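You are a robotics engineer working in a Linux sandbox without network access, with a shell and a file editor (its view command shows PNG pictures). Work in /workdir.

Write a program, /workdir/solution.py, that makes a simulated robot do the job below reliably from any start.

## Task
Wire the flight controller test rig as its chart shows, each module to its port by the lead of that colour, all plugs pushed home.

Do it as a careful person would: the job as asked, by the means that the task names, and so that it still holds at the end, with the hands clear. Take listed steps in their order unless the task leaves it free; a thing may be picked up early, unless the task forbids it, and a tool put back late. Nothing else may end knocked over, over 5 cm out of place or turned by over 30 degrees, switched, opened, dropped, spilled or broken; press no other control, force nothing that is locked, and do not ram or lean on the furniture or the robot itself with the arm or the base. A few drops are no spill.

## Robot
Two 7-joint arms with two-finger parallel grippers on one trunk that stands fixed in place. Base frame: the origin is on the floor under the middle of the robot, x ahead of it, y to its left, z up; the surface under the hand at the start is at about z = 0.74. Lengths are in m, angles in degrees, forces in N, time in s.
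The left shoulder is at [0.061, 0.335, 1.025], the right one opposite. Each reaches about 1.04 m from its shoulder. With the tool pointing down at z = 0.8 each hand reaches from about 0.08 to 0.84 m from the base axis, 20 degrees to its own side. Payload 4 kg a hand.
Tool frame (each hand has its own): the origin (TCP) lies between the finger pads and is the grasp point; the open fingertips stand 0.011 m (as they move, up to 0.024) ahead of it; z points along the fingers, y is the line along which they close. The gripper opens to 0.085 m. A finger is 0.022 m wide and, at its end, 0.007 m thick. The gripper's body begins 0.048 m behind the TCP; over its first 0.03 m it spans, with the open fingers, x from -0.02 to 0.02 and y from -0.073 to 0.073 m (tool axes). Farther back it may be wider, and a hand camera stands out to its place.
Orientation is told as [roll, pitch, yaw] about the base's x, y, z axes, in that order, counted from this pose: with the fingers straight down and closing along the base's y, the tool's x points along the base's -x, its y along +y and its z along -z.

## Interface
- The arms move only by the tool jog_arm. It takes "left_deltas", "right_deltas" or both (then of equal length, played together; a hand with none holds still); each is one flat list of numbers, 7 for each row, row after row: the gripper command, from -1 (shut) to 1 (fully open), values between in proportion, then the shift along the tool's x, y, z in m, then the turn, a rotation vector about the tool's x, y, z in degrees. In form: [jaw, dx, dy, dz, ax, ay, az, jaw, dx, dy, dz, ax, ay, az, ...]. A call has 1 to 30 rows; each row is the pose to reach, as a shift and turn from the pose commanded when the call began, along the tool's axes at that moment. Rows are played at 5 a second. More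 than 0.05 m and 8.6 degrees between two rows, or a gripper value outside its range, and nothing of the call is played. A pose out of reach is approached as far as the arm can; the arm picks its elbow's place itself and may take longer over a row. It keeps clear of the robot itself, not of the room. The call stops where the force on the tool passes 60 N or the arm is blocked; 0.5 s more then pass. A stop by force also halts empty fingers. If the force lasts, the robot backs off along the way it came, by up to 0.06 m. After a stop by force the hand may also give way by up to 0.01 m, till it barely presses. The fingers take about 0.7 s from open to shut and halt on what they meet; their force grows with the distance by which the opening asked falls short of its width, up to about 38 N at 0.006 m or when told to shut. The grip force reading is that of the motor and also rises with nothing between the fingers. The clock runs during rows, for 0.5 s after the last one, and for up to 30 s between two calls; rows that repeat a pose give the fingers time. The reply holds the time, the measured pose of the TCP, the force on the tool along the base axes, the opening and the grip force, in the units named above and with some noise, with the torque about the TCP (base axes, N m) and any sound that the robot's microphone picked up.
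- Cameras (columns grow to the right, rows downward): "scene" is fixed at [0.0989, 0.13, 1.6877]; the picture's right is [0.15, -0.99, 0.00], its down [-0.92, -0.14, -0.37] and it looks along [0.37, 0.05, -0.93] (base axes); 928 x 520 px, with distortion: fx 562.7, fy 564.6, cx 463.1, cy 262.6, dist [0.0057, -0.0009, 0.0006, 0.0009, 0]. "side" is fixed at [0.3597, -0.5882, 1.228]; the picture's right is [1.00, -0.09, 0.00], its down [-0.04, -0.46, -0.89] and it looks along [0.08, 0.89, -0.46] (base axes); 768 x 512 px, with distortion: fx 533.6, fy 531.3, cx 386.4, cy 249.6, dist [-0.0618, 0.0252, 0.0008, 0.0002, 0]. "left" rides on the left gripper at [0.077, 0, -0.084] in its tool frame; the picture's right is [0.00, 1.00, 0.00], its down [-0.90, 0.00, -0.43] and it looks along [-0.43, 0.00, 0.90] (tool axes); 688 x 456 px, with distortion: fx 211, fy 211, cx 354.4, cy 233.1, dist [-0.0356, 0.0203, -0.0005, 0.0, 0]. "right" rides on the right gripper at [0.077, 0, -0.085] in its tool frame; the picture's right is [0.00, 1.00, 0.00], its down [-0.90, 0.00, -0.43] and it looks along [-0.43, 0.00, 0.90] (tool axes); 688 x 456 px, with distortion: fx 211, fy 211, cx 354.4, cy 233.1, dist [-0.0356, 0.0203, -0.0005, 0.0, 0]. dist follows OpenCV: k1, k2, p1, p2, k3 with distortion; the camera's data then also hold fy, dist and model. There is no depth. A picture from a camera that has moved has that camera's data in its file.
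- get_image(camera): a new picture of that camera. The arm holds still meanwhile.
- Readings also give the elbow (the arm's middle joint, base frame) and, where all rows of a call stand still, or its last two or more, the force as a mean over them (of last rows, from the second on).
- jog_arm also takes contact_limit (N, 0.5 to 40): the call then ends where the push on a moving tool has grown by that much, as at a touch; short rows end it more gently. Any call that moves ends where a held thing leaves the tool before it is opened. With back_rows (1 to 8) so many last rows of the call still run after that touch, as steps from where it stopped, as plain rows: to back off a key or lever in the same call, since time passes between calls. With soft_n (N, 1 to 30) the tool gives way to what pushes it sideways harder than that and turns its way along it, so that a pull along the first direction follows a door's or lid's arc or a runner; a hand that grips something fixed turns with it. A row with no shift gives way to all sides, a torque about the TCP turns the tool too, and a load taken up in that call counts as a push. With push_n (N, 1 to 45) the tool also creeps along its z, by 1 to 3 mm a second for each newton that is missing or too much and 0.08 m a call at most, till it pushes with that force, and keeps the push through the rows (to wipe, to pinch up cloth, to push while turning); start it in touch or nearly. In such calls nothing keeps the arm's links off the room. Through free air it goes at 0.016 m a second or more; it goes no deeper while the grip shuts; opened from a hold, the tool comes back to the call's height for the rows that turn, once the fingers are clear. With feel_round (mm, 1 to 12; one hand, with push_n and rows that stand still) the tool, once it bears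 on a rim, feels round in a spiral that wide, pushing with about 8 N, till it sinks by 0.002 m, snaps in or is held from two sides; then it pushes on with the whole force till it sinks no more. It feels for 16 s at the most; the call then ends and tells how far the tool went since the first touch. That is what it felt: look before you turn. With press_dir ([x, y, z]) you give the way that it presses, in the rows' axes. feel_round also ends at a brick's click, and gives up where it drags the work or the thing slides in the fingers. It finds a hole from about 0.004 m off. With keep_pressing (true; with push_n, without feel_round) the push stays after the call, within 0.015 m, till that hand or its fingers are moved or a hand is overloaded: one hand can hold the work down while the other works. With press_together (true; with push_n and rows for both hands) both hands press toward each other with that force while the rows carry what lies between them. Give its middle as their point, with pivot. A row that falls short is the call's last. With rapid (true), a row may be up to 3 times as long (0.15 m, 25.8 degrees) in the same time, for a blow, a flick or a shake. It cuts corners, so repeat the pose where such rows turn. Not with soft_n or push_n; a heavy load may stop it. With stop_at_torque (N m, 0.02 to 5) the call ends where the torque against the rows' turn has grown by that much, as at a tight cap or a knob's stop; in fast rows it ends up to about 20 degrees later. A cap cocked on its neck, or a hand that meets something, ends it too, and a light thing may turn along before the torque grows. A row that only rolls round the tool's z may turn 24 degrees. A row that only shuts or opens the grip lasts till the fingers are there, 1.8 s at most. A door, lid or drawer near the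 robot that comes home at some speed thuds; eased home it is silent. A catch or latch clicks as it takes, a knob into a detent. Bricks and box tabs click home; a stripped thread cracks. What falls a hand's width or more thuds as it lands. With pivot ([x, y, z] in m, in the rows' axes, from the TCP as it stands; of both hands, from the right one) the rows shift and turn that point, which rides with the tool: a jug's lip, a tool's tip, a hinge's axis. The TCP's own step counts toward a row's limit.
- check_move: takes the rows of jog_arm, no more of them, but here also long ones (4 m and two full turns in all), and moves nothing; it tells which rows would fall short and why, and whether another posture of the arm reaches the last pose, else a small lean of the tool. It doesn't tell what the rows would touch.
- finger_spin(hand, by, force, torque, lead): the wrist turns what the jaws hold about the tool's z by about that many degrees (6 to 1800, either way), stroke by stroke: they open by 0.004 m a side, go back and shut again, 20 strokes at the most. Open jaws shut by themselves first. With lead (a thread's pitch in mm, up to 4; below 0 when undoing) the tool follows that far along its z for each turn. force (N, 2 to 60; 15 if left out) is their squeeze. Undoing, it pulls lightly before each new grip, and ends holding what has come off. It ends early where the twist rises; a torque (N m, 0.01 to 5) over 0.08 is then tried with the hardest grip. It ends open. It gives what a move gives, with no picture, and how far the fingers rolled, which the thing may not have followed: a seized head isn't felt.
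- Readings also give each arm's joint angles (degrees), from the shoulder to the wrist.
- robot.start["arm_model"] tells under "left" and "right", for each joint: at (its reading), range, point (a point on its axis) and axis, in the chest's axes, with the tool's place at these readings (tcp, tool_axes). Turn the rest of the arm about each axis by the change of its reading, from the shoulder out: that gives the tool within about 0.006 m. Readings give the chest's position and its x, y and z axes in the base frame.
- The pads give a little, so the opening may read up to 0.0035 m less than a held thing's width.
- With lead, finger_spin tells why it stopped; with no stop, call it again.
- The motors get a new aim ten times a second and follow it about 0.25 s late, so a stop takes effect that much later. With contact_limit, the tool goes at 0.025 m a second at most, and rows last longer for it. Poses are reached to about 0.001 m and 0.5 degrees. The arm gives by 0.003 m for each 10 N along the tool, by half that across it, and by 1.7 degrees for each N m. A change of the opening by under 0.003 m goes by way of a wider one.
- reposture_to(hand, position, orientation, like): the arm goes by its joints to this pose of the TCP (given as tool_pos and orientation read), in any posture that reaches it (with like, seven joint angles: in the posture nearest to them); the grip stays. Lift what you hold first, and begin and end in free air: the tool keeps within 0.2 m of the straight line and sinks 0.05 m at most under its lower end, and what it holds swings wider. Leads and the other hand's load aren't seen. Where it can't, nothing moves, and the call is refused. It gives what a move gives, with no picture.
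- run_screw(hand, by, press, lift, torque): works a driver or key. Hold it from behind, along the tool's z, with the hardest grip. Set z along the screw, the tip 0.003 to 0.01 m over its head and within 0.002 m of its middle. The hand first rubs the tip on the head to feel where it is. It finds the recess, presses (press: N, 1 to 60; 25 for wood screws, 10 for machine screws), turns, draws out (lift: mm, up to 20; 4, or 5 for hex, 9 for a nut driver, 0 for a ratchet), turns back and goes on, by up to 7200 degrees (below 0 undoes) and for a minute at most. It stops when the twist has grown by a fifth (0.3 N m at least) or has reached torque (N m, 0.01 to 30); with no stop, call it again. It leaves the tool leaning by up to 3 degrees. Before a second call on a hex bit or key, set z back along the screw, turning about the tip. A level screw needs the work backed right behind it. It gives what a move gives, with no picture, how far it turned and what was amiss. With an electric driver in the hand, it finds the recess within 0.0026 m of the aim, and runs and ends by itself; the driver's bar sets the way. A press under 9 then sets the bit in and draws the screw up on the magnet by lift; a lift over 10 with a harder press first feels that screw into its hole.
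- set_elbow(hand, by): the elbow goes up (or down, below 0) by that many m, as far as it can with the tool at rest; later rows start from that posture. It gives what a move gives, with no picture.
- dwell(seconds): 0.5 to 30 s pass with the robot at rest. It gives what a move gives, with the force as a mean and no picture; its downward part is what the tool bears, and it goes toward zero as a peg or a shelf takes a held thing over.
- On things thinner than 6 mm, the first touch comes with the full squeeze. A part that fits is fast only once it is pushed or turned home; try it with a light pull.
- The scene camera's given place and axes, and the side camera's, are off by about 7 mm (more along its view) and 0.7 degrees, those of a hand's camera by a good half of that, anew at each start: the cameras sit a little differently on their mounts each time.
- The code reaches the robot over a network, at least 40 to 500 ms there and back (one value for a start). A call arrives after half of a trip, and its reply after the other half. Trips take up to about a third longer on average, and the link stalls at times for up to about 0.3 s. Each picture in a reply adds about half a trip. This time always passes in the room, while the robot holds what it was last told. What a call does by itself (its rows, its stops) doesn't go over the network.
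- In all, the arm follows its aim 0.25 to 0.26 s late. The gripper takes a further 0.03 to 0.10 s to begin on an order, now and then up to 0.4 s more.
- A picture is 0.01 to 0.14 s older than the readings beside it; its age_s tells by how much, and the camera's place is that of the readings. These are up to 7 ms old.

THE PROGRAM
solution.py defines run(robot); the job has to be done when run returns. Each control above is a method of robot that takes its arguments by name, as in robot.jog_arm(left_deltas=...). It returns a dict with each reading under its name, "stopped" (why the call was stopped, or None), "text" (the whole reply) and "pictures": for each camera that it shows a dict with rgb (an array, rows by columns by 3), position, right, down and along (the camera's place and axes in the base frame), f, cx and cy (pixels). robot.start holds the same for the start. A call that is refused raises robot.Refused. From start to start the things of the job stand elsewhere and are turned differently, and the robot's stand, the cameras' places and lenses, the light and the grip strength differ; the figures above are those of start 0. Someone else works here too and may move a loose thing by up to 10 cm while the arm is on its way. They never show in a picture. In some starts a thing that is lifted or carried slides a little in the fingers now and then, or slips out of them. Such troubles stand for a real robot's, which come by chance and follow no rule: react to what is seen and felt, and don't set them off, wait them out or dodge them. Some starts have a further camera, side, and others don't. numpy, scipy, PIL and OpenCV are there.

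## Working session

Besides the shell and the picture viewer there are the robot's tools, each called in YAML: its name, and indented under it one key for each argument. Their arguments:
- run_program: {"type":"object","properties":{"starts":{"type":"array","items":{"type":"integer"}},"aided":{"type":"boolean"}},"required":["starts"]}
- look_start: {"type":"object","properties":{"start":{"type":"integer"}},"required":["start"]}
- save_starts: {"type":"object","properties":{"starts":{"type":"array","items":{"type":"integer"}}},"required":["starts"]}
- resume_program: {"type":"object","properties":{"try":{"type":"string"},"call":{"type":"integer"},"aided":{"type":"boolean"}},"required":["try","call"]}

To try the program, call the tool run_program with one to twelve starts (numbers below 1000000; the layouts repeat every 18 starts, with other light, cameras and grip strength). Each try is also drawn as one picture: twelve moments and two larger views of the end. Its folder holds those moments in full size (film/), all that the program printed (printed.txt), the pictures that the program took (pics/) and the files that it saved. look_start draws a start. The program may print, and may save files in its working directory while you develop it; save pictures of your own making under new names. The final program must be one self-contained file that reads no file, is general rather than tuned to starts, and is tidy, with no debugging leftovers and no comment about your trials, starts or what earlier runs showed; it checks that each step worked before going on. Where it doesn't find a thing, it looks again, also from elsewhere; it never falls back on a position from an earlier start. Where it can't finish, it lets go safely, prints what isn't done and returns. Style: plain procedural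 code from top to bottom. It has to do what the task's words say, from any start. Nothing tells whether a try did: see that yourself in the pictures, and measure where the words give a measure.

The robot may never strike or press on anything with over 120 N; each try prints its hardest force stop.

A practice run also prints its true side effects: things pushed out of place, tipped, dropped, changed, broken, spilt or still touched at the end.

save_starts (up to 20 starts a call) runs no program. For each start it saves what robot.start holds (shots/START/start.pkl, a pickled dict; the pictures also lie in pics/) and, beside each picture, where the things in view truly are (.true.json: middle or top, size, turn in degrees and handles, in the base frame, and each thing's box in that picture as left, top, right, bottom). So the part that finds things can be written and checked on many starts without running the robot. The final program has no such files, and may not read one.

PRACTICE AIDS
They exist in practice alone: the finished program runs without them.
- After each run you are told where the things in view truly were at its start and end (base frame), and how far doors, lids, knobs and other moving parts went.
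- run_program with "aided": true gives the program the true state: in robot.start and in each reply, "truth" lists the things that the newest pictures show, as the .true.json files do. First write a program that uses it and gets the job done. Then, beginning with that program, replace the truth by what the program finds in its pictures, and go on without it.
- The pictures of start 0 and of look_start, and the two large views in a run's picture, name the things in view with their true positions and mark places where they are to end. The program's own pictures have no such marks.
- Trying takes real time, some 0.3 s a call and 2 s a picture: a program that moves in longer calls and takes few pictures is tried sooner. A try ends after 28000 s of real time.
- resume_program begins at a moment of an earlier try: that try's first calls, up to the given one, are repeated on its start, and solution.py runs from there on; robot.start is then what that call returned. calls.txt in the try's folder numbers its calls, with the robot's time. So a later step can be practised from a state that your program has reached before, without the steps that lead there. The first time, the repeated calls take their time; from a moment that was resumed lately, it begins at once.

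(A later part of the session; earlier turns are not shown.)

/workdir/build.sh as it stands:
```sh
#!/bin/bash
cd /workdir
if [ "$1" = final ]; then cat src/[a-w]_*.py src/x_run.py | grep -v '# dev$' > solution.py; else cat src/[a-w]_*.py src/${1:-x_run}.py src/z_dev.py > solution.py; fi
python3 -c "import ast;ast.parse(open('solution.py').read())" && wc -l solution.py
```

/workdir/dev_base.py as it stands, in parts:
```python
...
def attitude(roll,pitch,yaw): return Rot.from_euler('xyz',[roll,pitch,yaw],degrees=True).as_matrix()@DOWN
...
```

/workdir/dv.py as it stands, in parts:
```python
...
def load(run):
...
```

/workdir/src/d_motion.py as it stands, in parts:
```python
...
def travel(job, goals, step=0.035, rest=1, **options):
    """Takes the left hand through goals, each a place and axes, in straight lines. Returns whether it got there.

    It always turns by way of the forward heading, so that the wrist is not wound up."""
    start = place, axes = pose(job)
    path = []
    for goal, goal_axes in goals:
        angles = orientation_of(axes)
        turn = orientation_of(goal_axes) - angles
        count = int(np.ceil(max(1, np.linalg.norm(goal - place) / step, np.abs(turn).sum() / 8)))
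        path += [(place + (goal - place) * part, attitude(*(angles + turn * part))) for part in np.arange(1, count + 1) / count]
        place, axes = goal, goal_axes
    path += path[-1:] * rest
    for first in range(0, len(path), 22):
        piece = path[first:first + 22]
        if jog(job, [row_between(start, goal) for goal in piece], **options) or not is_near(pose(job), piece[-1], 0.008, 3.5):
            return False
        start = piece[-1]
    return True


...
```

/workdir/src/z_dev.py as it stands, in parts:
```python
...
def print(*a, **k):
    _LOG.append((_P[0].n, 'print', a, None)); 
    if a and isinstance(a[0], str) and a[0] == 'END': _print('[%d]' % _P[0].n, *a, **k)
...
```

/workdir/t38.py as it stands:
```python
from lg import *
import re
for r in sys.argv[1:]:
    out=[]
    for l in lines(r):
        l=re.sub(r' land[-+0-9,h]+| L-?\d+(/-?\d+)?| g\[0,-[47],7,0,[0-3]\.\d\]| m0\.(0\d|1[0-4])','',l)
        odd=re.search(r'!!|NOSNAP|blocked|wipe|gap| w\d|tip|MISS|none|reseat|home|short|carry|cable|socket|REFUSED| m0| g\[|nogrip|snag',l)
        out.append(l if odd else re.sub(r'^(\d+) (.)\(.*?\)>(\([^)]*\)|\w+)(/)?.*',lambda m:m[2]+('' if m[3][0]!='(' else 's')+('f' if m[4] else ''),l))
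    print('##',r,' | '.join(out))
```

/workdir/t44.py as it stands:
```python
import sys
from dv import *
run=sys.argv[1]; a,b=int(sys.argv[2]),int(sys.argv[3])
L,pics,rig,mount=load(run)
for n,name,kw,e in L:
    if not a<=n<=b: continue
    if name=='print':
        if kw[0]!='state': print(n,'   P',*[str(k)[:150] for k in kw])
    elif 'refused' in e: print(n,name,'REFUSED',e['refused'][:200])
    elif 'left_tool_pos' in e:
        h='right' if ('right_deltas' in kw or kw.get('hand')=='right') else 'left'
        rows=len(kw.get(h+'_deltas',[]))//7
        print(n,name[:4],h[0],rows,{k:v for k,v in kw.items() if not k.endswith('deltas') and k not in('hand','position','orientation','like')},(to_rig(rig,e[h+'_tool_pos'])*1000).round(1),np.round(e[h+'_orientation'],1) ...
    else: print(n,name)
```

run_program:
  starts: [128,130,119,91,113,97,90,93,96,98,99,100]

```text
start 128: the program ran to its end; ended at 753 s after 439 calls; force stops 0; side effects: none; picture: runs/023_start128/film.png
truly, at the start (base frame, m): green lead middle [0.411, 0.146, 0.742]; green plug middle [0.496, 0.211, 0.746], turned -63.0 degrees; green plug middle [0.511, 0.172, 0.746], turned -65.0 degrees; yellow lead middle [0.347, 0.032, 0.743]; yellow plug middle [0.455, 0.036, 0.746], turned -99.0 degrees; yellow plug middle [0.449, -0.006, 0.747], turned -99.0 degrees; white lead middle [0.439, 0.426, 0.742]; white plug middle [0.541, 0.464, 0.746], turned -81.0 degrees; white plug middle [0.548, 0.423, 0.746], turned -81.0 degrees; blue lead middle [0.443, -0.004, 0.742]; blue plug middle [0.547, 0.008, 0.746], turned -95.0 degrees; blue plug middle [0.544, -0.033, 0.746], turned -95.0 degrees; orange lead middle [0.366, 0.295, 0.742]; orange plug middle [0.468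, 0.321, 0.746], turned -87.0 degrees; orange plug middle [0.471, 0.279, 0.746], turned -87.0 degrees; red lead middle [0.399, 0.071, 0.744]
truly, at the end (base frame, m): green lead middle [0.5, 0.289, 0.757]; green plug middle [0.583, 0.4, 0.776], turned -90.0 degrees; green plug middle [0.583, 0.174, 0.776], turned -91.0 degrees; yellow lead middle [0.484, 0.304, 0.757]; yellow plug middle [0.586, 0.35, 0.776], turned -90.0 degrees; yellow plug middle [0.586, 0.25, 0.776], turned -90.0 degrees; white lead middle [0.494, 0.198, 0.758]; white plug middle [0.586, 0.3, 0.776], turned -90.0 degrees; white plug middle [0.586, 0.098, 0.776], turned -90.0 degrees; blue lead middle [0.51, 0.11, 0.766]; blue plug middle [0.583, 0.01, 0.776], turned -91.0 degrees; blue plug middle [0.582, 0.212, 0.777], turned -89.0 degrees; orange lead middle [0.485, 0.014, 0.756]; orange plug middle [0.584, 0.06, 0.776], turned -90.0 degrees; orange plug middle [0.584, -0.04, 0.776], turned -90.0 degrees; red lead middle [0.501, 0.023, 0.757]
[439] END 12 18
real time 1186

start 130: the program ran to its end; ended at 846 s after 447 calls; force stops 0; side effects: none; picture: runs/023_start130/film.png
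truly, at the start (base frame, m): green lead middle [0.352, 0.201, 0.744]; green plug middle [0.459, 0.232, 0.746], turned -84.0 degrees; green plug middle [0.449, 0.19, 0.747], turned -78.0 degrees; yellow lead middle [0.313, 0.039, 0.742]; yellow plug middle [0.421, 0.037, 0.746], turned -102.0 degrees; yellow plug middle [0.412, -0.004, 0.746], turned -102.0 degrees; white lead middle [0.375, 0.391, 0.742]; white plug middle [0.483, 0.395, 0.746], turned -99.0 degrees; white plug middle [0.477, 0.354, 0.746], turned -99.0 degrees; blue lead middle [0.408, -0.05, 0.742]; blue plug middle [0.513, -0.046, 0.746], turned -100.0 degrees; blue plug middle [0.506, -0.088, 0.746], turned -100.0 degrees; orange lead middle [0.308, 0.305, 0.742]; orange plug middle [0.414, 0.312, 0.746], turned -98.0 degrees; orange plug middle [0.408, 0.27, 0.746], turned -98.0 degrees; red lead middle [0.392, 0.158, 0.742]
truly, at the end (base frame, m): green lead middle [0.45, 0.287, 0.758]; green plug middle [0.533, 0.4, 0.776], turned -89.0 degrees; green plug middle [0.533, 0.174, 0.776], turned -91.0 degrees; yellow lead middle [0.434, 0.292, 0.758]; yellow plug middle [0.536, 0.35, 0.776], turned -90.0 degrees; yellow plug middle [0.536, 0.25, 0.776], turned -90.0 degrees; white lead middle [0.445, 0.199, 0.758]; white plug middle [0.536, 0.3, 0.776], turned -90.0 degrees; white plug middle [0.536, 0.098, 0.776], turned -90.0 degrees; blue lead middle [0.453, 0.094, 0.773]; blue plug middle [0.533, 0.212, 0.776], turned 90.0 degrees; blue plug middle [0.533, 0.01, 0.776], turned -90.0 degrees; orange lead middle [0.434, 0.007, 0.759]; orange plug middle [0.534, 0.06, 0.776], turned -90.0 degrees; orange plug middle [0.534, -0.04, 0.776], turned -90.0 degrees; red lead middle [0.452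, 0.03, 0.757]
[447] END 12 18
real time 1222

start 119: the program ran to its end; ended at 743 s after 381 calls; force stops 0; side effects: none; picture: runs/023_start119/film.png
truly, at the start (base frame, m): green lead middle [0.471, 0.176, 0.742]; green plug middle [0.571, 0.207, 0.746], turned -84.0 degrees; green plug middle [0.575, 0.165, 0.746], turned -84.0 degrees; yellow lead middle [0.443, 0.002, 0.742]; yellow plug middle [0.544, 0.043, 0.746], turned -79.0 degrees; yellow plug middle [0.552, 0.002, 0.746], turned -79.0 degrees; white lead middle [0.359, 0.399, 0.741]; white plug middle [0.468, 0.396, 0.746], turned -103.0 degrees; white plug middle [0.459, 0.355, 0.746], turned -103.0 degrees; blue lead middle [0.501, -0.066, 0.742]; blue plug middle [0.606, -0.076, 0.746], turned -107.0 degrees; blue plug middle [0.593, -0.116, 0.746], turned -107.0 degrees; orange lead middle [0.499, 0.349, 0.742]; orange plug middle [0.605, 0.337, 0.746], turned -108.0 degrees; orange plug middle [0.592, 0.297, 0.746], turned -108.0 degrees; red lead middle [0.421, 0.092, 0.742]
truly, at the end (base frame, m): green lead middle [0.55, 0.288, 0.758]; green plug middle [0.633, 0.4, 0.776], turned -90.0 degrees; green plug middle [0.633, 0.174, 0.776], turned -91.0 degrees; yellow lead middle [0.533, 0.3, 0.758]; yellow plug middle [0.636, 0.35, 0.776], turned -90.0 degrees; yellow plug middle [0.636, 0.25, 0.776], turned -90.0 degrees; white lead middle [0.545, 0.198, 0.758]; white plug middle [0.636, 0.3, 0.776], turned -90.0 degrees; white plug middle [0.636, 0.098, 0.776], turned -90.0 degrees; blue lead middle [0.544, 0.111, 0.76]; blue plug middle [0.633, 0.212, 0.776], turned -90.0 degrees; blue plug middle [0.633, 0.01, 0.776], turned -91.0 degrees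; orange lead middle [0.534, 0.008, 0.756]; orange plug middle [0.634, 0.06, 0.776], turned -90.0 degrees; orange plug middle [0.634, -0.04, 0.776], turned -90.0 degrees; red lead middle [0.551, 0.023, 0.757]
[381] END 12 17
real time 1017

start 91: the program ran to its end; ended at 800 s after 399 calls; force stops 0; side effects: none; picture: runs/023_start91/film.png
truly, at the start (base frame, m): green lead middle [0.352, 0.254, 0.742]; green plug middle [0.457, 0.264, 0.746], turned -96.0 degrees; green plug middle [0.452, 0.222, 0.746], turned -96.0 degrees; yellow lead middle [0.346, 0.089, 0.742]; yellow plug middle [0.454, 0.096, 0.746], turned -97.0 degrees; yellow plug middle [0.449, 0.054, 0.746], turned -97.0 degrees; white lead middle [0.248, 0.321, 0.74]; white plug middle [0.355, 0.341, 0.746], turned -90.0 degrees; white plug middle [0.355, 0.299, 0.746], turned -90.0 degrees; blue lead middle [0.394, -0.039, 0.742]; blue plug middle [0.486, 0.012, 0.746], turned -72.0 degrees; blue plug middle [0.498, -0.028, 0.746], turned -72.0 degrees; orange lead middle [0.393, 0.389, 0.742]; orange plug middle [0.489, 0.435, 0.746], turned -76.0 degrees; orange plug middle [0.499, 0.394, 0.746], turned -76.0 degrees; red lead middle [0.4, 0.151, 0.742]
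truly, at the end (base frame, m): green lead middle [0.45, 0.339, 0.758]; green plug middle [0.533, 0.45, 0.776], turned -90.0 degrees; green plug middle [0.533, 0.224, 0.776], turned -90.0 degrees; yellow lead middle [0.433, 0.351, 0.759]; yellow plug middle [0.536, 0.4, 0.776], turned -90.0 degrees; yellow plug middle [0.536, 0.3, 0.776], turned -90.0 degrees; white lead middle [0.445, 0.25, 0.758]; white plug middle [0.536, 0.35, 0.776], turned -90.0 degrees; white plug middle [0.536, 0.148, 0.776], turned -90.0 degrees; blue lead middle [0.444, 0.161, 0.759]; blue plug middle [0.533, 0.262, 0.776], turned -90.0 degrees; blue plug middle [0.533, 0.06, 0.776], turned -91.0 degrees; orange lead middle [0.434, 0.055, 0.756]; orange plug middle [0.534, 0.11, 0.775], turned -90.0 degrees; orange plug middle [0.534, 0.01, 0.776], turned -90.0 degrees; red lead middle [0.451, 0.073, 0.757]
[399] END 12 17
real time 1296

start 113: the program ran to its end; ended at 692 s after 375 calls; force stops 0; side effects: none; picture: runs/023_start113/film.png
truly, at the start (base frame, m): green lead middle [0.44, 0.319, 0.742]; green plug middle [0.545, 0.316, 0.746], turned -103.0 degrees; green plug middle [0.536, 0.275, 0.746], turned -103.0 degrees; yellow lead middle [0.43, 0.123, 0.743]; yellow plug middle [0.538, 0.118, 0.746], turned -104.0 degrees; yellow plug middle [0.529, 0.079, 0.746], turned -104.0 degrees; white lead middle [0.419, 0.496, 0.742]; white plug middle [0.508, 0.559, 0.746], turned -66.0 degrees; white plug middle [0.525, 0.521, 0.746], turned -66.0 degrees; blue lead middle [0.342, 0.028, 0.742]; blue plug middle [0.446, 0.042, 0.746], turned -94.0 degrees; blue plug middle [0.443, 0.0, 0.746], turned -94.0 degrees; orange lead middle [0.365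, 0.341, 0.743]; orange plug middle [0.47, 0.346, 0.746], turned -98.0 degrees; orange plug middle [0.465, 0.305, 0.746], turned -99.0 degrees; red lead middle [0.436, 0.178, 0.743]
truly, at the end (base frame, m): green lead middle [0.5, 0.389, 0.756]; green plug middle [0.582, 0.5, 0.776], turned -89.0 degrees; green plug middle [0.583, 0.274, 0.776], turned -91.0 degrees; yellow lead middle [0.485, 0.409, 0.757]; yellow plug middle [0.586, 0.45, 0.776], turned -90.0 degrees; yellow plug middle [0.586, 0.35, 0.776], turned -90.0 degrees; white lead middle [0.495, 0.3, 0.758]; white plug middle [0.586, 0.4, 0.776], turned -90.0 degrees; white plug middle [0.586, 0.198, 0.776], turned -90.0 degrees; blue lead middle [0.494, 0.211, 0.76]; blue plug middle [0.583, 0.312, 0.776], turned -90.0 degrees; blue plug middle [0.583, 0.11, 0.776], turned -91.0 degrees; orange lead middle [0.484, 0.109, 0.758]; orange plug middle [0.584, 0.16, 0.776], turned -90.0 degrees; orange plug middle [0.584, 0.06, 0.776], turned -90.0 degrees; red lead middle [0.501, 0.125, 0.756]
[375] END 12 16
real time 1072

start 97: the program ran to its end; ended at 744 s after 440 calls; force stops 0; side effects: none; picture: runs/023_start97/film.png
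truly, at the start (base frame, m): green lead middle [0.429, 0.204, 0.742]; green plug middle [0.531, 0.225, 0.746], turned -86.0 degrees; green plug middle [0.533, 0.187, 0.746], turned -94.0 degrees; yellow lead middle [0.403, 0.04, 0.742]; yellow plug middle [0.511, 0.031, 0.746], turned -106.0 degrees; yellow plug middle [0.5, -0.01, 0.746], turned -106.0 degrees; white lead middle [0.477, 0.417, 0.742]; white plug middle [0.584, 0.439, 0.746], turned -90.0 degrees; white plug middle [0.584, 0.397, 0.746], turned -90.0 degrees; blue lead middle [0.505, -0.044, 0.742]; blue plug middle [0.59, 0.023, 0.746], turned -75.0 degrees; blue plug middle [0.601, -0.017, 0.746], turned -75.0 degrees; orange lead middle [0.47, 0.287, 0.742]; orange plug middle [0.565, 0.335, 0.746], turned -73.0 degrees; orange plug middle [0.576, 0.295, 0.746], turned -76.0 degrees; red lead middle [0.492, 0.093, 0.742]
truly, at the end (base frame, m): green lead middle [0.55, 0.287, 0.758]; green plug middle [0.633, 0.4, 0.776], turned -89.0 degrees; green plug middle [0.633, 0.174, 0.776], turned -91.0 degrees; yellow lead middle [0.534, 0.296, 0.761]; yellow plug middle [0.636, 0.25, 0.776], turned 90.0 degrees; yellow plug middle [0.636, 0.35, 0.776], turned 90.0 degrees; white lead middle [0.544, 0.198, 0.759]; white plug middle [0.636, 0.3, 0.776], turned -90.0 degrees; white plug middle [0.636, 0.098, 0.776], turned -90.0 degrees; blue lead middle [0.544, 0.106, 0.763]; blue plug middle [0.633, 0.212, 0.776], turned -90.0 degrees; blue plug middle [0.633, 0.01, 0.776], turned -91.0 degrees; orange lead middle [0.534, 0.008, 0.757]; orange plug middle [0.634, 0.06, 0.776], turned -90.0 degrees; orange plug middle [0.634, -0.04, 0.776], turned -90.0 degrees; red lead middle [0.551, 0.024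, 0.757]
[440] END 12 20
real time 1070

start 90: the program ran to its end; ended at 671 s after 388 calls; force stops 0; side effects: none; picture: runs/023_start90/film.png
truly, at the start (base frame, m): green lead middle [0.319, 0.224, 0.742]; green plug middle [0.424, 0.238, 0.746], turned -94.0 degrees; green plug middle [0.421, 0.196, 0.746], turned -94.0 degrees; yellow lead middle [0.318, 0.0, 0.743]; yellow plug middle [0.404, 0.055, 0.746], turned -73.0 degrees; yellow plug middle [0.429, 0.022, 0.747], turned -72.0 degrees; white lead middle [0.372, 0.393, 0.742]; white plug middle [0.459, 0.457, 0.746], turned -65.0 degrees; white plug middle [0.477, 0.419, 0.746], turned -65.0 degrees; blue lead middle [0.337, -0.135, 0.742]; blue plug middle [0.416, -0.066, 0.746], turned -60.0 degrees; blue plug middle [0.437, -0.102, 0.746], turned -60.0 degrees; orange lead middle [0.311, 0.323, 0.742]; orange plug middle [0.418, 0.325, 0.746], turned -100.0 degrees; orange plug middle [0.41, 0.284, 0.746], turned -100.0 degrees; red lead middle [0.405, 0.012, 0.742]
truly, at the end (base frame, m): green lead middle [0.458, 0.278, 0.762]; green plug middle [0.532, 0.4, 0.776], turned 90.0 degrees; green plug middle [0.533, 0.174, 0.776], turned -91.0 degrees; yellow lead middle [0.433, 0.3, 0.76]; yellow plug middle [0.536, 0.35, 0.776], turned -90.0 degrees; yellow plug middle [0.536, 0.25, 0.776], turned -90.0 degrees; white lead middle [0.444, 0.2, 0.762]; white plug middle [0.536, 0.3, 0.776], turned -90.0 degrees; white plug middle [0.536, 0.098, 0.776], turned -90.0 degrees; blue lead middle [0.443, 0.11, 0.762]; blue plug middle [0.532, 0.211, 0.777], turned -88.0 degrees; blue plug middle [0.533, 0.01, 0.776], turned -91.0 degrees; orange lead middle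 [0.434, 0.008, 0.757]; orange plug middle [0.534, 0.06, 0.776], turned -90.0 degrees; orange plug middle [0.534, -0.04, 0.776], turned -90.0 degrees; red lead middle [0.451, 0.023, 0.757]
[388] END 12 16
real time 1219

start 93: the program ran to its end; ended at 618 s after 359 calls; force stops 0; side effects: none; picture: runs/023_start93/film.png
truly, at the start (base frame, m): green lead middle [0.361, 0.344, 0.743]; green plug middle [0.461, 0.314, 0.746], turned -116.0 degrees; green plug middle [0.441, 0.278, 0.746], turned -116.0 degrees; yellow lead middle [0.342, 0.092, 0.742]; yellow plug middle [0.436, 0.139, 0.746], turned -67.0 degrees; yellow plug middle [0.452, 0.101, 0.746], turned -67.0 degrees; white lead middle [0.271, 0.451, 0.742]; white plug middle [0.369, 0.498, 0.746], turned -76.0 degrees; white plug middle [0.38, 0.457, 0.746], turned -76.0 degrees; blue lead middle [0.258, 0.014, 0.741]; blue plug middle [0.35, 0.065, 0.746], turned -73.0 degrees; blue plug middle [0.362, 0.025, 0.746], turned -73.0 degrees; orange lead middle [0.332, 0.375, 0.743]; orange plug middle [0.435, 0.404, 0.746], turned -86.0 degrees; orange plug middle [0.437, 0.365, 0.747], turned -84.0 degrees; red lead middle [0.398, 0.169, 0.742]
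truly, at the end (base frame, m): green lead middle [0.468, 0.388, 0.761]; green plug middle [0.533, 0.274, 0.776], turned -90.0 degrees; green plug middle [0.533, 0.5, 0.776], turned -90.0 degrees; yellow lead middle [0.434, 0.394, 0.76]; yellow plug middle [0.536, 0.45, 0.776], turned -167.0 degrees; yellow plug middle [0.536, 0.35, 0.776], turned -90.0 degrees; white lead middle [0.444, 0.299, 0.759]; white plug middle [0.536, 0.4, 0.776], turned -90.0 degrees; white plug middle [0.536, 0.198, 0.776], turned -90.0 degrees; blue lead middle [0.444, 0.212, 0.759]; blue plug middle [0.533, 0.312, 0.776], turned -90.0 degrees; blue plug middle [0.533, 0.11, 0.776], turned -90.0 degrees; orange lead middle [0.435, 0.116, 0.756]; orange plug middle [0.534, 0.16, 0.776], turned -90.0 degrees; orange plug middle [0.534, 0.06, 0.776], turned -90.0 degrees; red lead middle [0.451, 0.127, 0.757]
[359] END 12 16
real time 922

start 96: the program ran to its end; ended at 739 s after 432 calls; force stops 0; side effects: none; picture: runs/023_start96/film.png
truly, at the start (base frame, m): green lead middle [0.445, 0.185, 0.742]; green plug middle [0.548, 0.206, 0.746], turned -90.0 degrees; green plug middle [0.548, 0.164, 0.746], turned -90.0 degrees; yellow lead middle [0.436, 0.006, 0.742]; yellow plug middle [0.544, 0.016, 0.746], turned -96.0 degrees; yellow plug middle [0.54, -0.026, 0.746], turned -96.0 degrees; white lead middle [0.397, 0.449, 0.742]; white plug middle [0.502, 0.419, 0.746], turned -120.0 degrees; white plug middle [0.481, 0.382, 0.746], turned -120.0 degrees; blue lead middle [0.396, -0.074, 0.742]; blue plug middle [0.501, -0.071, 0.746], turned -100.0 degrees; blue plug middle [0.494, -0.112, 0.746], turned -100.0 degrees; orange lead middle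 [0.439, 0.253, 0.742]; orange plug middle [0.532, 0.304, 0.746], turned -72.0 degrees; orange plug middle [0.544, 0.264, 0.746], turned -72.0 degrees; red lead middle [0.489, 0.089, 0.742]
truly, at the end (base frame, m): green lead middle [0.551, 0.284, 0.759]; green plug middle [0.633, 0.4, 0.776], turned -90.0 degrees; green plug middle [0.633, 0.174, 0.775], turned -90.0 degrees; yellow lead middle [0.533, 0.3, 0.76]; yellow plug middle [0.636, 0.35, 0.776], turned -90.0 degrees; yellow plug middle [0.636, 0.25, 0.776], turned -90.0 degrees; white lead middle [0.545, 0.195, 0.757]; white plug middle [0.636, 0.3, 0.776], turned -90.0 degrees; white plug middle [0.636, 0.098, 0.776], turned -90.0 degrees; blue lead middle [0.544, 0.11, 0.759]; blue plug middle [0.633, 0.212, 0.776], turned -90.0 degrees; blue plug middle [0.633, 0.01, 0.776], turned -90.0 degrees; orange lead middle [0.534, 0.005, 0.758]; orange plug middle [0.634, 0.06, 0.775], turned -90.0 degrees; orange plug middle [0.634, -0.04, 0.777], turned -90.0 degrees; red lead middle [0.551, 0.023, 0.757]
[432] END 12 19
real time 1118

start 98: the program ran to its end; ended at 795 s after 425 calls; force stops 0; side effects: none; picture: runs/023_start98/film.png
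truly, at the start (base frame, m): green lead middle [0.425, 0.229, 0.743]; green plug middle [0.529, 0.239, 0.746], turned -97.0 degrees; green plug middle [0.525, 0.197, 0.746], turned -97.0 degrees; yellow lead middle [0.439, 0.051, 0.742]; yellow plug middle [0.544, 0.024, 0.746], turned -116.0 degrees; yellow plug middle [0.526, -0.014, 0.746], turned -116.0 degrees; white lead middle [0.438, 0.427, 0.742]; white plug middle [0.545, 0.447, 0.746], turned -90.0 degrees; white plug middle [0.544, 0.405, 0.746], turned -90.0 degrees; blue lead middle [0.483, -0.042, 0.742]; blue plug middle [0.586, -0.063, 0.746], turned -113.0 degrees; blue plug middle [0.57, -0.102, 0.746], turned -113.0 degrees; orange lead middle [0.457, 0.294, 0.742]; orange plug middle [0.56, 0.322, 0.746], turned -86.0 degrees; orange plug middle [0.562, 0.28, 0.746], turned -86.0 degrees; red lead middle [0.499, 0.202, 0.742]
truly, at the end (base frame, m): green lead middle [0.55, 0.288, 0.757]; green plug middle [0.633, 0.4, 0.776], turned -90.0 degrees; green plug middle [0.632, 0.175, 0.776], turned -92.0 degrees; yellow lead middle [0.533, 0.301, 0.758]; yellow plug middle [0.636, 0.35, 0.776], turned -90.0 degrees; yellow plug middle [0.636, 0.25, 0.776], turned -90.0 degrees; white lead middle [0.544, 0.196, 0.758]; white plug middle [0.636, 0.3, 0.776], turned -90.0 degrees; white plug middle [0.636, 0.098, 0.776], turned -90.0 degrees; blue lead middle [0.544, 0.111, 0.761]; blue plug middle [0.633, 0.212, 0.776], turned -90.0 degrees; blue plug middle [0.633, 0.011, 0.776], turned -90.0 degrees; orange lead middle [0.534, 0.005, 0.758]; orange plug middle [0.634, 0.06, 0.776], turned -90.0 degrees; orange plug middle [0.634, -0.04, 0.776], turned -90.0 degrees; red lead middle [0.551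, 0.027, 0.757]
[425] END 12 18
real time 1124

start 99: the program ran to its end; ended at 689 s after 359 calls; force stops 0; side effects: none; picture: runs/023_start99/film.png
truly, at the start (base frame, m): green lead middle [0.357, 0.233, 0.742]; green plug middle [0.46, 0.216, 0.746], turned -111.0 degrees; green plug middle [0.445, 0.177, 0.746], turned -111.0 degrees; yellow lead middle [0.395, 0.052, 0.742]; yellow plug middle [0.503, 0.045, 0.746], turned -105.0 degrees; yellow plug middle [0.492, 0.005, 0.746], turned -105.0 degrees; white lead middle [0.332, 0.365, 0.743]; white plug middle [0.42, 0.434, 0.746], turned -60.0 degrees; white plug middle [0.432, 0.397, 0.747], turned -60.0 degrees; blue lead middle [0.349, -0.119, 0.742]; blue plug middle [0.451, -0.095, 0.746], turned -88.0 degrees; blue plug middle [0.452, -0.137, 0.746], turned -88.0 degrees; orange lead middle [0.387, 0.33, 0.743]; orange plug middle [0.493, 0.322, 0.746], turned -104.0 degrees; orange plug middle [0.481, 0.282, 0.746], turned -106.0 degrees; red lead middle [0.324, 0.124, 0.742]
truly, at the end (base frame, m): green lead middle [0.45, 0.287, 0.756]; green plug middle [0.533, 0.4, 0.776], turned -90.0 degrees; green plug middle [0.533, 0.174, 0.776], turned -90.0 degrees; yellow lead middle [0.434, 0.305, 0.757]; yellow plug middle [0.536, 0.35, 0.776], turned -90.0 degrees; yellow plug middle [0.536, 0.25, 0.776], turned -90.0 degrees; white lead middle [0.445, 0.198, 0.756]; white plug middle [0.536, 0.3, 0.776], turned -90.0 degrees; white plug middle [0.536, 0.098, 0.776], turned -90.0 degrees; blue lead middle [0.444, 0.11, 0.76]; blue plug middle [0.533, 0.212, 0.776], turned -90.0 degrees; blue plug middle [0.533, 0.01, 0.776], turned -90.0 degrees; orange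 lead middle [0.434, 0.007, 0.757]; orange plug middle [0.534, 0.06, 0.776], turned -90.0 degrees; orange plug middle [0.534, -0.04, 0.776], turned -90.0 degrees; red lead middle [0.451, 0.023, 0.756]
[359] END 12 16
real time 1031

start 100: the program ran to its end; ended at 719 s after 409 calls; force stops 0; side effects: none; picture: runs/023_start100/film.png
truly, at the start (base frame, m): green lead middle [0.33, 0.249, 0.744]; green plug middle [0.429, 0.237, 0.746], turned -113.0 degrees; green plug middle [0.425, 0.194, 0.746], turned -109.0 degrees; yellow lead middle [0.284, 0.031, 0.742]; yellow plug middle [0.387, 0.049, 0.746], turned -92.0 degrees; yellow plug middle [0.395, 0.009, 0.746], turned -93.0 degrees; white lead middle [0.315, 0.42, 0.742]; white plug middle [0.423, 0.431, 0.746], turned -95.0 degrees; white plug middle [0.42, 0.389, 0.746], turned -95.0 degrees; blue lead middle [0.31, -0.121, 0.742]; blue plug middle [0.384, -0.046, 0.746], turned -56.0 degrees; blue plug middle [0.407, -0.081, 0.746], turned -56.0 degrees; orange lead middle [0.264, 0.308, 0.743]; orange plug middle [0.371, 0.324, 0.746], turned -92.0 degrees; orange plug middle [0.364, 0.28, 0.746], turned -91.0 degrees; red lead middle [0.25, 0.111, 0.742]
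truly, at the end (base frame, m): green lead middle [0.401, 0.287, 0.756]; green plug middle [0.483, 0.4, 0.776], turned -89.0 degrees; green plug middle [0.483, 0.174, 0.776], turned -91.0 degrees; yellow lead middle [0.384, 0.307, 0.757]; yellow plug middle [0.486, 0.35, 0.776], turned -90.0 degrees; yellow plug middle [0.486, 0.25, 0.776], turned -90.0 degrees; white lead middle [0.395, 0.2, 0.758]; white plug middle [0.486, 0.3, 0.776], turned -90.0 degrees; white plug middle [0.486, 0.098, 0.776], turned -90.0 degrees; blue lead middle [0.394, 0.115, 0.758]; blue plug middle [0.483, 0.212, 0.776], turned -90.0 degrees; blue plug middle [0.483, 0.01, 0.776], turned -90.0 degrees; orange lead middle [0.385, 0.018, 0.756]; orange plug middle [0.484, 0.06, 0.776], turned -90.0 degrees; orange plug middle [0.484, -0.04, 0.776], turned -90.0 degrees; red lead middle [0.401, 0.023, 0.757]
[409] END 12 17
real time 1043
```

```bash
cd /workdir; cat t39.py; python3 t39.py $(ls runs | grep ^023); cat > t63.py <<'E'
from dv import *
for run in sys.argv[1:]:
    L=pickle.load(open(f'runs/{run}/log.pkl','rb'))
    heard={}; notes=[]; fmax=0
    for n,name,kw,e in L:
        if name=='print':
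            if isinstance(kw[0],str) and kw[0] in('reseat','blocked','short','fell short','carry','rolled'): notes.append((n,kw[0]))
        elif 'text' in e:
            for l in e['text'].splitlines():
                if l.startswith('heard'):
                    k=l[:60]; heard.setdefault(k,[]).append(n)
            fmax=max(fmax,np.linalg.norm(e['left_ft_force']),np.linalg.norm(e['right_ft_force']))
    homes=[kw[2] for n,name,kw,e in L if name=='print' and isinstance(kw[0],str) and kw[0]=='home']
    print(run,{k:(len(v) if 'snap' in k else v) for k,v in heard.items()},notes,'fmax',round(fmax),'home',round(min(homes),4),round(max(homes),4))
E
python3 t63.py $(ls runs | grep ^023)
```

```text
from dv import *
ims=[]
for run in sys.argv[1:]:
    L,pics,rig,mount=load(run); p=pics[-1]; step=0.0013
    g=plane_grid(from_rig(rig,[-0.10,0,0.03]),[0,-1,0],[-1,0,0],0.30,0.13,step); v=make_view(p,mount)
    im=np.ascontiguousarray(sample(v['rgb'],project(v,g))); cv2.putText(im,run[9:],(5,im.shape[0]-8),0,0.55,(255,255,0),2); ims.append(im)
save('m.png',tile(ims,3))Traceback (most recent call last):
  File "/workdir/t63.py", line 12, in <module>
    fmax=max(fmax,np.linalg.norm(e['left_ft_force']),np.linalg.norm(e['right_ft_force']))
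                                 ~^^^^^^^^^^^^^^^^^
KeyError: 'left_ft_force'
```

View /workdir/tmp/m.png

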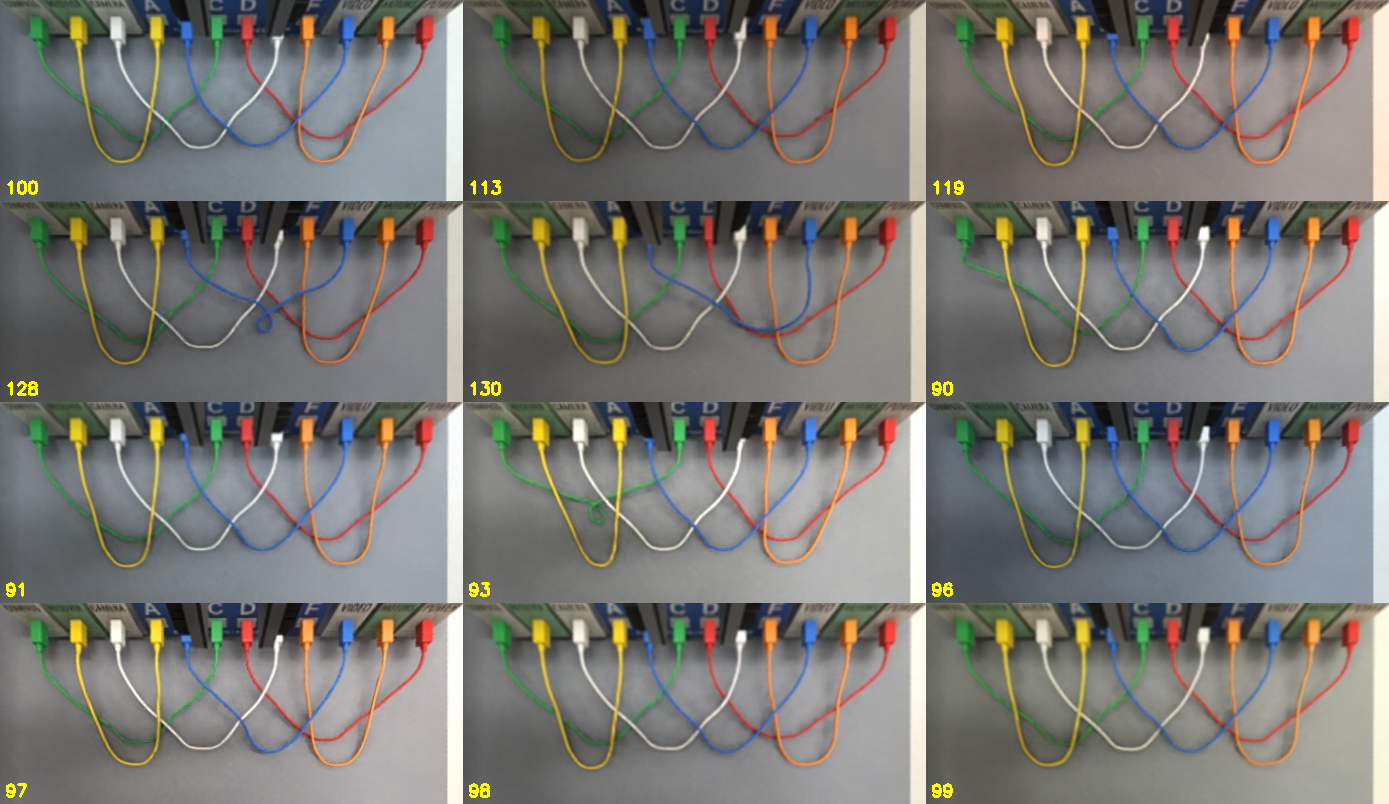

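```bash
cd /workdir && sed -i "s/fmax=max(fmax,np.linalg.norm(e\['left_ft_force'\]),np.linalg.norm(e\['right_ft_force'\]))/fmax=max(fmax,np.linalg.norm(e.get('left_ft_force',0)),np.linalg.norm(e.get('right_ft_force',0)))/" t63.py && python3 t63.py $(ls runs | grep ^023); ls runs/023_start93; head -c 600 runs/023_start93/calls.txt
```

```text
023_start100 {'heard: snap': 12} [] fmax 6 home 0.0272 0.0292
023_start113 {'heard: snap': 12} [] fmax 6 home 0.0274 0.0298
023_start119 {'heard: snap': 12} [] fmax 7 home 0.0277 0.0294
023_start128 {'heard: snap': 12} [(395, 'rolled')] fmax 8 home 0.0274 0.0297
023_start130 {'heard: snap': 12} [(347, 'rolled')] fmax 9 home 0.0278 0.0295
023_start90 {'heard: snap': 12} [(223, 'rolled')] fmax 8 home 0.0272 0.0293
023_start91 {'heard: snap': 12} [] fmax 12 home 0.027 0.029
023_start93 {'heard: snap': 12} [(160, 'blocked')] fmax 7 home 0.0272 0.0289
023_start96 {'heard: snap': 13, 'heard: pop': [271]} [(359, 'fell short')] fmax 10 home 0.0275 0.0295
023_start97 {'heard: snap': 13, 'heard: pop': [354]} [(107, 'carry'), (317, 'short')] fmax 14 home 0.0273 0.0292
023_start98 {'heard: snap': 12} [] fmax 6 home 0.0278 0.0296
023_start99 {'heard: snap': 12} [] fmax 7 home 0.0277 0.0297
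calls.txt
film
film.png
log.pkl
pics
printed.txt
solution.py
1 4.1 s reposture_to
2 7.0 s reposture_to
3 10.8 s reposture_to
4 15.3 s reposture_to
5 18.2 s reposture_to
6 19.2 s jog_arm
7 19.3 s get_image
8 22.6 s jog_arm
9 22.7 s get_image
10 25.2 s jog_arm
11 25.3 s get_image
12 27.8 s jog_arm
13 27.9 s get_image
14 31.2 s jog_arm
15 31.3 s get_image
16 34.4 s jog_arm
17 34.5 s get_image
18 37.4 s jog_arm
19 37.5 s get_image
20 39.6 s jog_arm
21 42.8 s jog_arm
22 44.9 s reposture_to
23 45.0 s get_image
24 50.2 s jog_arm
25 52.0 s reposture_to
26 53.4 s jog_arm
27 53.5 s get_image
28 54.9 s jog_arm
29 57.2 s jog_arm
30 58.2 s jog_arm
31 59.2 s jog_arm
```

```bash
cd /workdir && python3 t38.py 023_start97 023_start96 023_start130 | cut -c1-220
```

```text
## 023_start97 22 Y(151,-163,-15)>(185,-290,-37) wipe2.7 | 40 Y(138,-128,6)>(235,-240,55) g[0,-14,7,0,1.5] | Bs | Bs | 97 R(52,-87,-3)>POWER wipe2.4 carry None [61.7, 62.6, 57.8, 56.4, 132.6, -75.5, -16.5] | 115 R(59,-55
## 023_start96 22 Y(107,-140,-7)>(235,-20,63) c9 g[0,-14,7,0,1.7] | Ys | R | 82 R(51,-66,40)>D gap2.7 | Of | 132 O(177,-10,93)>F w13.6 | 152 G(101,50,0)>COMPASS gap5.3 NOSNAP gap4.8 NOSNAP | G | G | 225 W(169,228,-30)>E 
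## 023_start130 Ys | Ys | 62 B(42,-243,-11)>(85,-310,-39) c10 g[0,-14,7,0,1.5] | 81 B(34,-202,-11)>(125,-260,47) g[0,-14,7,0,1.5] | Rf | 130 R(159,-178,-98)>POWER w12.9 | Of | O | Ws | Ws | G | G | W | W | 310 B(102,-311
```

```bash
cd /workdir && python3 t38.py 023_start97 023_start96; python3 t44.py 023_start97 104 109 | cut -c1-260; python3 t44.py 023_start97 313 319 | cut -c1-260; python3 t44.py 023_start96 356 360 | cut -c1-260
```

```text
## 023_start97 22 Y(151,-163,-15)>(185,-290,-37) wipe2.7 | 40 Y(138,-128,6)>(235,-240,55) g[0,-14,7,0,1.5] | Bs | Bs | 97 R(52,-87,-3)>POWER wipe2.4 carry None [61.7, 62.6, 57.8, 56.4, 132.6, -75.5, -16.5] | 115 R(59,-55,-9)>D wipe3.3 | R | Of | O | 203 W(66,241,0)>(235,140,-79) c11 wipe2.6 | G | G | Wf | W | 306 Y(189,-302,40)>A/(145,230) wipe3.4 short None [64.5, 49.2, 32.0, 66.5, 156.7, -64.2, -13.1] !!319:and): the held thing left the tool; the commanded pose  | 326 Y(197,-121,-72)>A wipe2.0 | 346 Y-socket(14,95,0)>A/(145,230) !!354:pop | Y | 391 B(127,-238,-40)>VIDEO wipe3.0 gap2.1 | B | 440  END 12 20
## 023_start96 22 Y(107,-140,-7)>(235,-20,63) c9 g[0,-14,7,0,1.7] | Ys | R | 82 R(51,-66,40)>D gap2.7 | Of | 132 O(177,-10,93)>F w13.6 | 152 G(101,50,0)>COMPASS gap5.3 NOSNAP gap4.8 NOSNAP | G | G | 225 W(169,228,-30)>E w14.6 | 247 W(140,174,79)>CAMERA g[0,-4,0,0,3.2] g[180,-4,7,0,3.0] | 265 W-socket(14,-57,0)>E/(95,130) !!271:pop | W | Y | Y | 348 B(146,-227,-2)>(85,10,30) g[0,13,7,0,2.3] !!359:7 (left hand): the held thing left the tool; the comman fell short stopped in row 7 (left hand): the held thing left the tool; the commanded pose is now the measured one [65.4, 49.7, 46. | 365 B(150,-227,-6)>(85,10,30) g[0,13,7,0,2.8] | 384 B(145,-258,-65)>VIDEO w13.6 | 404 B(85,8,40)>B w14.6 | 432  END 12 19
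104 jog_ l 5 {} [-63.1 -86.8  32.9] [ 0.  -7.3 -3.9] w 0.0139 F [-2.5, -0.5, 7.8] None []
105 jog_ l 2 {} [-62.3 -86.8  31.7] [-0.2 -7.1 -3.5] w 0.0139 F [-3.2, -1.5, 12.0] None []
105    P T wiped [ 0.9 -0.8  2.4] [-3.2, -1.5, 12.0] 0.0139 9.7
106 jog_ l 1 {} [-62.  -86.8  31.6] [ 0.  -7.1 -3.6] w 0.0139 F [-3.0, -1.7, 13.7] None []
106    P width 0.0139
107 jog_ l 12 {} [ -69.2 -243.   115.7] [ 0.  -6.7 -0.2] w 0.0139 F [-0.2, -0.1, 0.8] None []
107    P carry None [61.7, 62.6, 57.8, 56.4, 132.6, -75.5, -16.5]
108 jog_ l 8 {} [-132.2 -123.2  124.7] [  0.3  -7.  -31. ] w 0.0139 F [0.5, -0.1, 0.4] None []
109 jog_ l 7 {} [ -91.2 -145.5   56.7] [ -0.1  -7.  -30.9] w 0.0139 F [0.1, 0.6, 0.1] None []
313 jog_ l 1 {} [-194.5 -307.3   33.6] [ 0.  -7.  39.6] w 0.0139 F [0.5, 0.0, 0.7] None []
314 jog_ l 5 {} [-194.2 -307.5   33.4] [-0.2 -7.  39.5] w 0.0139 F [-1.6, 1.4, 7.0] None []
315 jog_ l 2 {} [-193.9 -307.6   32.7] [ 0.3 -7.  39.5] w 0.0139 F [-2.7, 2.2, 12.7] None []
315    P T wiped [ 0.2 -0.4  3.4] [-2.7, 2.2, 12.7] 0.0139 9.4
316 jog_ l 1 {} [-193.7 -307.7   32.6] [ 0.1 -7.  39.5] w 0.0139 F [-2.5, 1.8, 11.9] None []
316    P width 0.0139
316    P laying -58 -21
317 jog_ l 16 {} [-165.8 -292.7  142.6] [  0.2  -6.9 -21.2] w 0.0139 F [0.6, 0.9, -0.6] None []
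317    P short None [64.5, 49.2, 32.0, 66.5, 156.7, -64.2, -13.1]
318 jog_ l 20 {} [-126.5  141.2  124.8] [ 0.1 -6.9 35. ] w 0.0139 F [-0.7, 0.1, -0.5] None []
319 repo l 0 {} [-126.9  141.2  124.4] [ 0.1 -6.9 35. ] w 0.0 F [0.0, 0.1, 0.6] stopped (left hand): the held thing left the tool; the commanded pose is now the measured one []
356 jog_ l 5 {} [-135.7 -228.1   32.9] [-0.2 -6.9 -2.1] w 0.0141 F [-0.6, 0.3, 5.8] None []
357 jog_ l 2 {} [-135.4 -227.9   29.9] [-0.2 -7.  -2. ] w 0.0141 F [-0.1, 0.5, 6.2] None []
357    P T wiped [ 0.8 -0.5  0.6] [-0.1, 0.5, 6.2] 0.0141 5.5
358 jog_ l 1 {} [-135.6 -227.8   29.8] [-0.3 -7.3 -2. ] w 0.0141 F [0.2, -0.8, 7.2] None []
358    P width 0.0141
359 jog_ l 14 {} [-129.6 -190.1  121.9] [ 0.1 -7.   3.3] w 0.0 F [2.2, 1.2, -0.4] stopped in row 7 (left hand): the held thing left the tool; the commanded pose is now the measured one []
359    P fell short stopped in row 7 (left hand): the held thing left the tool; the commanded pose is now the measured one [65.4, 49.7, 46.9, 78.7, 145.5, -60.7, -19.0]
360 jog_ l 1 {} [-131.1 -192.2  121.7] [ 0.  -6.9  2.9] w 0.0242 F [-0.1, 0.9, -0.5] None []
```

```bash
cd /workdir && sed -n '317,321p' runs/023_start97/calls.txt; cat > t64.py <<'E'
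# how far jog calls that were not stopped ended from where the program wanted them
from dv import *
rows=[]
for d in sorted(glob.glob('runs/02[1-3]_start*')):
    L=pickle.load(open(d+'/log.pkl','rb')); last=None; carry=None
    for n,name,kw,e in L:
        if name=='print' or 'left_tool_pos' not in e: continue
        now=(np.array(e['left_tool_pos']),attitude(*e['left_orientation']))
        if name=='jog_arm' and 'left_deltas' in kw and last and not e['stopped'] and 'push_n' not in kw:
            r=np.array(kw['left_deltas'][-6:]); want=last[0]+last[1]@r[:3]
            miss=np.linalg.norm(want-now[0])
            if miss>0.006: rows.append((d[5:],n,round(miss*1000,1),((now[0]-want)*1000).round().tolist(),round(F)))
        last=now; F=np.linalg.norm(e['left_ft_force'])
for r in rows: print(*r)
E
python3 t64.py
```

```text
317 543.6 s jog_arm
318 548.1 s jog_arm
319 549.1 s reposture_to
320 551.0 s jog_arm
321 552.0 s jog_arm
021_start74 35 6.1 [-2.0, 1.0, -6.0] 6
021_start74 55 6.1 [1.0, -2.0, -6.0] 7
021_start77 194 7.2 [-6.0, -3.0, -2.0] 0
021_start77 196 6.4 [5.0, 4.0, -2.0] 1
021_start83 33 6.7 [-0.0, -1.0, -7.0] 10
021_start83 51 7.4 [-1.0, 3.0, -7.0] 6
021_start83 91 8.1 [-1.0, 1.0, -8.0] 7
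021_start83 152 6.2 [-1.0, -1.0, -6.0] 8
021_start83 263 6.0 [2.0, 1.0, -6.0] 7
021_start88 170 6.4 [-3.0, 1.0, -6.0] 9
021_start89 355 19.7 [-1.0, -0.0, 20.0] 1
021_start89 444 6.1 [0.0, 1.0, -6.0] 6
022_start110 96 6.4 [-5.0, 0.0, -4.0] 1
022_start78 141 6.5 [0.0, 2.0, -6.0] 11
022_start78 177 11.3 [9.0, -1.0, 7.0] 10
022_start84 34 6.3 [-2.0, -0.0, -6.0] 7
022_start84 87 6.1 [-1.0, -0.0, -6.0] 12
022_start84 153 7.5 [-0.0, 1.0, -7.0] 14
022_start84 182 7.0 [-1.0, 1.0, -7.0] 10
022_start84 221 7.6 [-1.0, 1.0, -7.0] 12
022_start84 336 7.2 [-1.0, 1.0, -7.0] 12
022_start84 354 8.0 [-0.0, 0.0, -8.0] 12
022_start84 375 6.3 [-2.0, 1.0, -6.0] 11
022_start84 400 6.1 [-2.0, 1.0, -6.0] 13
022_start87 72 6.2 [-1.0, 1.0, -6.0] 7
022_start87 281 6.1 [-2.0, 1.0, -6.0] 8
022_start87 351 7.4 [0.0, 2.0, -7.0] 7
022_start94 74 7.6 [-2.0, 0.0, -7.0] 11
022_start94 94 6.1 [-2.0, -0.0, -6.0] 9
022_start94 257 6.0 [-0.0, -2.0, -6.0] 10
022_start95 52 6.2 [-1.0, 1.0, -6.0] 9
022_start95 175 6.7 [-1.0, -1.0, -6.0] 11
022_start95 195 6.6 [-1.0, 1.0, -6.0] 11
022_start95 236 7.0 [0.0, -1.0, -7.0] 12
022_start95 277 6.2 [-1.0, -0.0, -6.0] 12
022_start95 401 6.2 [-1.0, 0.0, -6.0] 12
023_start113 373 7.4 [-6.0, 4.0, 0.0] 1
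023_start91 55 6.9 [1.0, 0.0, -7.0] 9
023_start96 176 6.4 [4.0, 4.0, 3.0] 9
023_start96 395 6.1 [-1.0, 1.0, -6.0] 7
023_start97 33 7.8 [-0.0, 2.0, -8.0] 12
023_start97 107 8.4 [-1.0, 2.0, -8.0] 14
023_start97 125 6.9 [0.0, 1.0, -7.0] 12
023_start97 144 7.9 [-2.0, 0.0, -8.0] 9
023_start97 214 7.1 [-2.0, -0.0, -7.0] 12
023_start97 233 6.0 [-1.0, -0.0, -6.0] 12
023_start97 317 8.5 [0.0, 0.0, -9.0] 12
023_start97 338 6.0 [-2.0, 2.0, -5.0] 9
023_start97 401 7.6 [-1.0, 1.0, -7.0] 11
```

```bash
cd /workdir && sed -i 's/not is_near(pose(job), piece\[-1\], 0.008, 3.5)/not is_near(pose(job), piece[-1], 0.012, 3.5)/' src/d_motion.py && python3 - <<'E'
import glob
for f in glob.glob('src/[a-w]_*.py')+['src/x_run.py']:
    s=open(f).read(); open(f,'w').write(s.rstrip('\n')+'\n')
E
./build.sh final && mkdir -p old/v024 && cp src/*.py old/v024/ && python3 - <<'E'
import ast,builtins,re,symtable
s=open('solution.py').read(); t=ast.parse(s)
top=set()
for n in t.body:
    if isinstance(n,ast.FunctionDef): top.add(n.name)
    elif isinstance(n,(ast.Import,ast.ImportFrom)): top|={a.asname or a.name for a in n.names}
    elif isinstance(n,ast.Assign): top|={x.id for x in ast.walk(n) if isinstance(x,ast.Name) and isinstance(x.ctx,ast.Store)}
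def walk(tb):
    for sy in tb.get_symbols():
        if tb.get_type()!='module' and sy.is_global() and sy.get_name() not in top and not hasattr(builtins,sy.get_name()): print('undefined',sy.get_name(),tb.get_name())
        if tb.get_type()=='function' and sy.is_local() and not sy.is_referenced() and sy.get_name() not in('_','.0') and not any(sy.get_name() in c.get_identifiers() for c in tb.get_children()): print('unused local',sy.get_name(),tb.get_name())
    for c in tb.get_children(): walk(c)
walk(symtable.symtable(s,'s','exec'))
used={x.id for x in ast.walk(t) if isinstance(x,ast.Name) and isinstance(x.ctx,ast.Load)}
print('unused top',top-used)
print('4 newlines',len(re.findall(r'\n{4,}',s)),'longest line',max(map(len,s.splitlines())))
print([l.strip() for l in s.splitlines() if 'print(' in l or 'dev' in l or 'open(' in l or 'truth' in l])
print([l.strip() for l in s.splitlines() if '#' in l and '-----' not in l])
E
```

```text
1251 solution.py
unused local reach fit_rig
unused local view fit_rig
unused local jaw jog
unused local start travel
unused local colour other_masks
unused local job side_of
unused local near track_tangles
unused local loop track_tangles
unused local loose cost_maps
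unused local length lay_out
unused local view check_sockets
unused top {'run'}
4 newlines 0 longest line 140
['print(f"The {colour} plug in {name} does not look home, though it was put in afresh twice.")', 'print("Nothing is wired: the arms could not be brought into place.")', 'print("Nothing is wired: the rig was not found.")', 'print("A move was refused:", refusal)', 'print(f"Not done: the {colour} lead from {names[0]} to port {names[1]}.")']
['# The chart: lead colour -> (module, port).', "# The rig's frame: origin on the table under the middle of its face, x into it, y to the left, z up.", 'MAT = (-0.292, -0.309, 0.335)  # its front, right and left edges', 'TABLE = (-0.298, -0.395)  # the front edge, and where the next workplace begins on the right', "# A plug's body: half its length, width and height. Hues are taken against the grey of the mat.", '# A lead lies in a V with legs this long, and drags one plug along once the other is this far from it.', "# The held plug's way from a freely hanging lead to a lying one: its distance from the other plug's place, and its height.", "NOSE_SAG = 0.001  # how far a plug that is held by its nose hangs under the fingers' middle", '# The openings at which the fingers close on a plug: by its flat faces, by its sides, or from corner to corner.', "# The hand's outline by distance behind the fingertips: how far it stands out ahead, to the camera's side and sideways.", '# Joint angles that turn the left wrist over, high above the table and with the elbow away from the wall.', "# The right arm's joint angles out of the way, and with its fingers pointing to the left, ready to help.", '# Orange turns yellowish where its red is overexposed; yellow that bright has more green or less blue.', '# The loops of the last two leads do not cross,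 so the one that has come to lie on top can go in first.', '# A light grip strokes the plug level onto the mat, in case its cable holds its tail up.', '# The hanging lead swings once in six rows, so crossing over in stages of twelve leaves it calm.']
```

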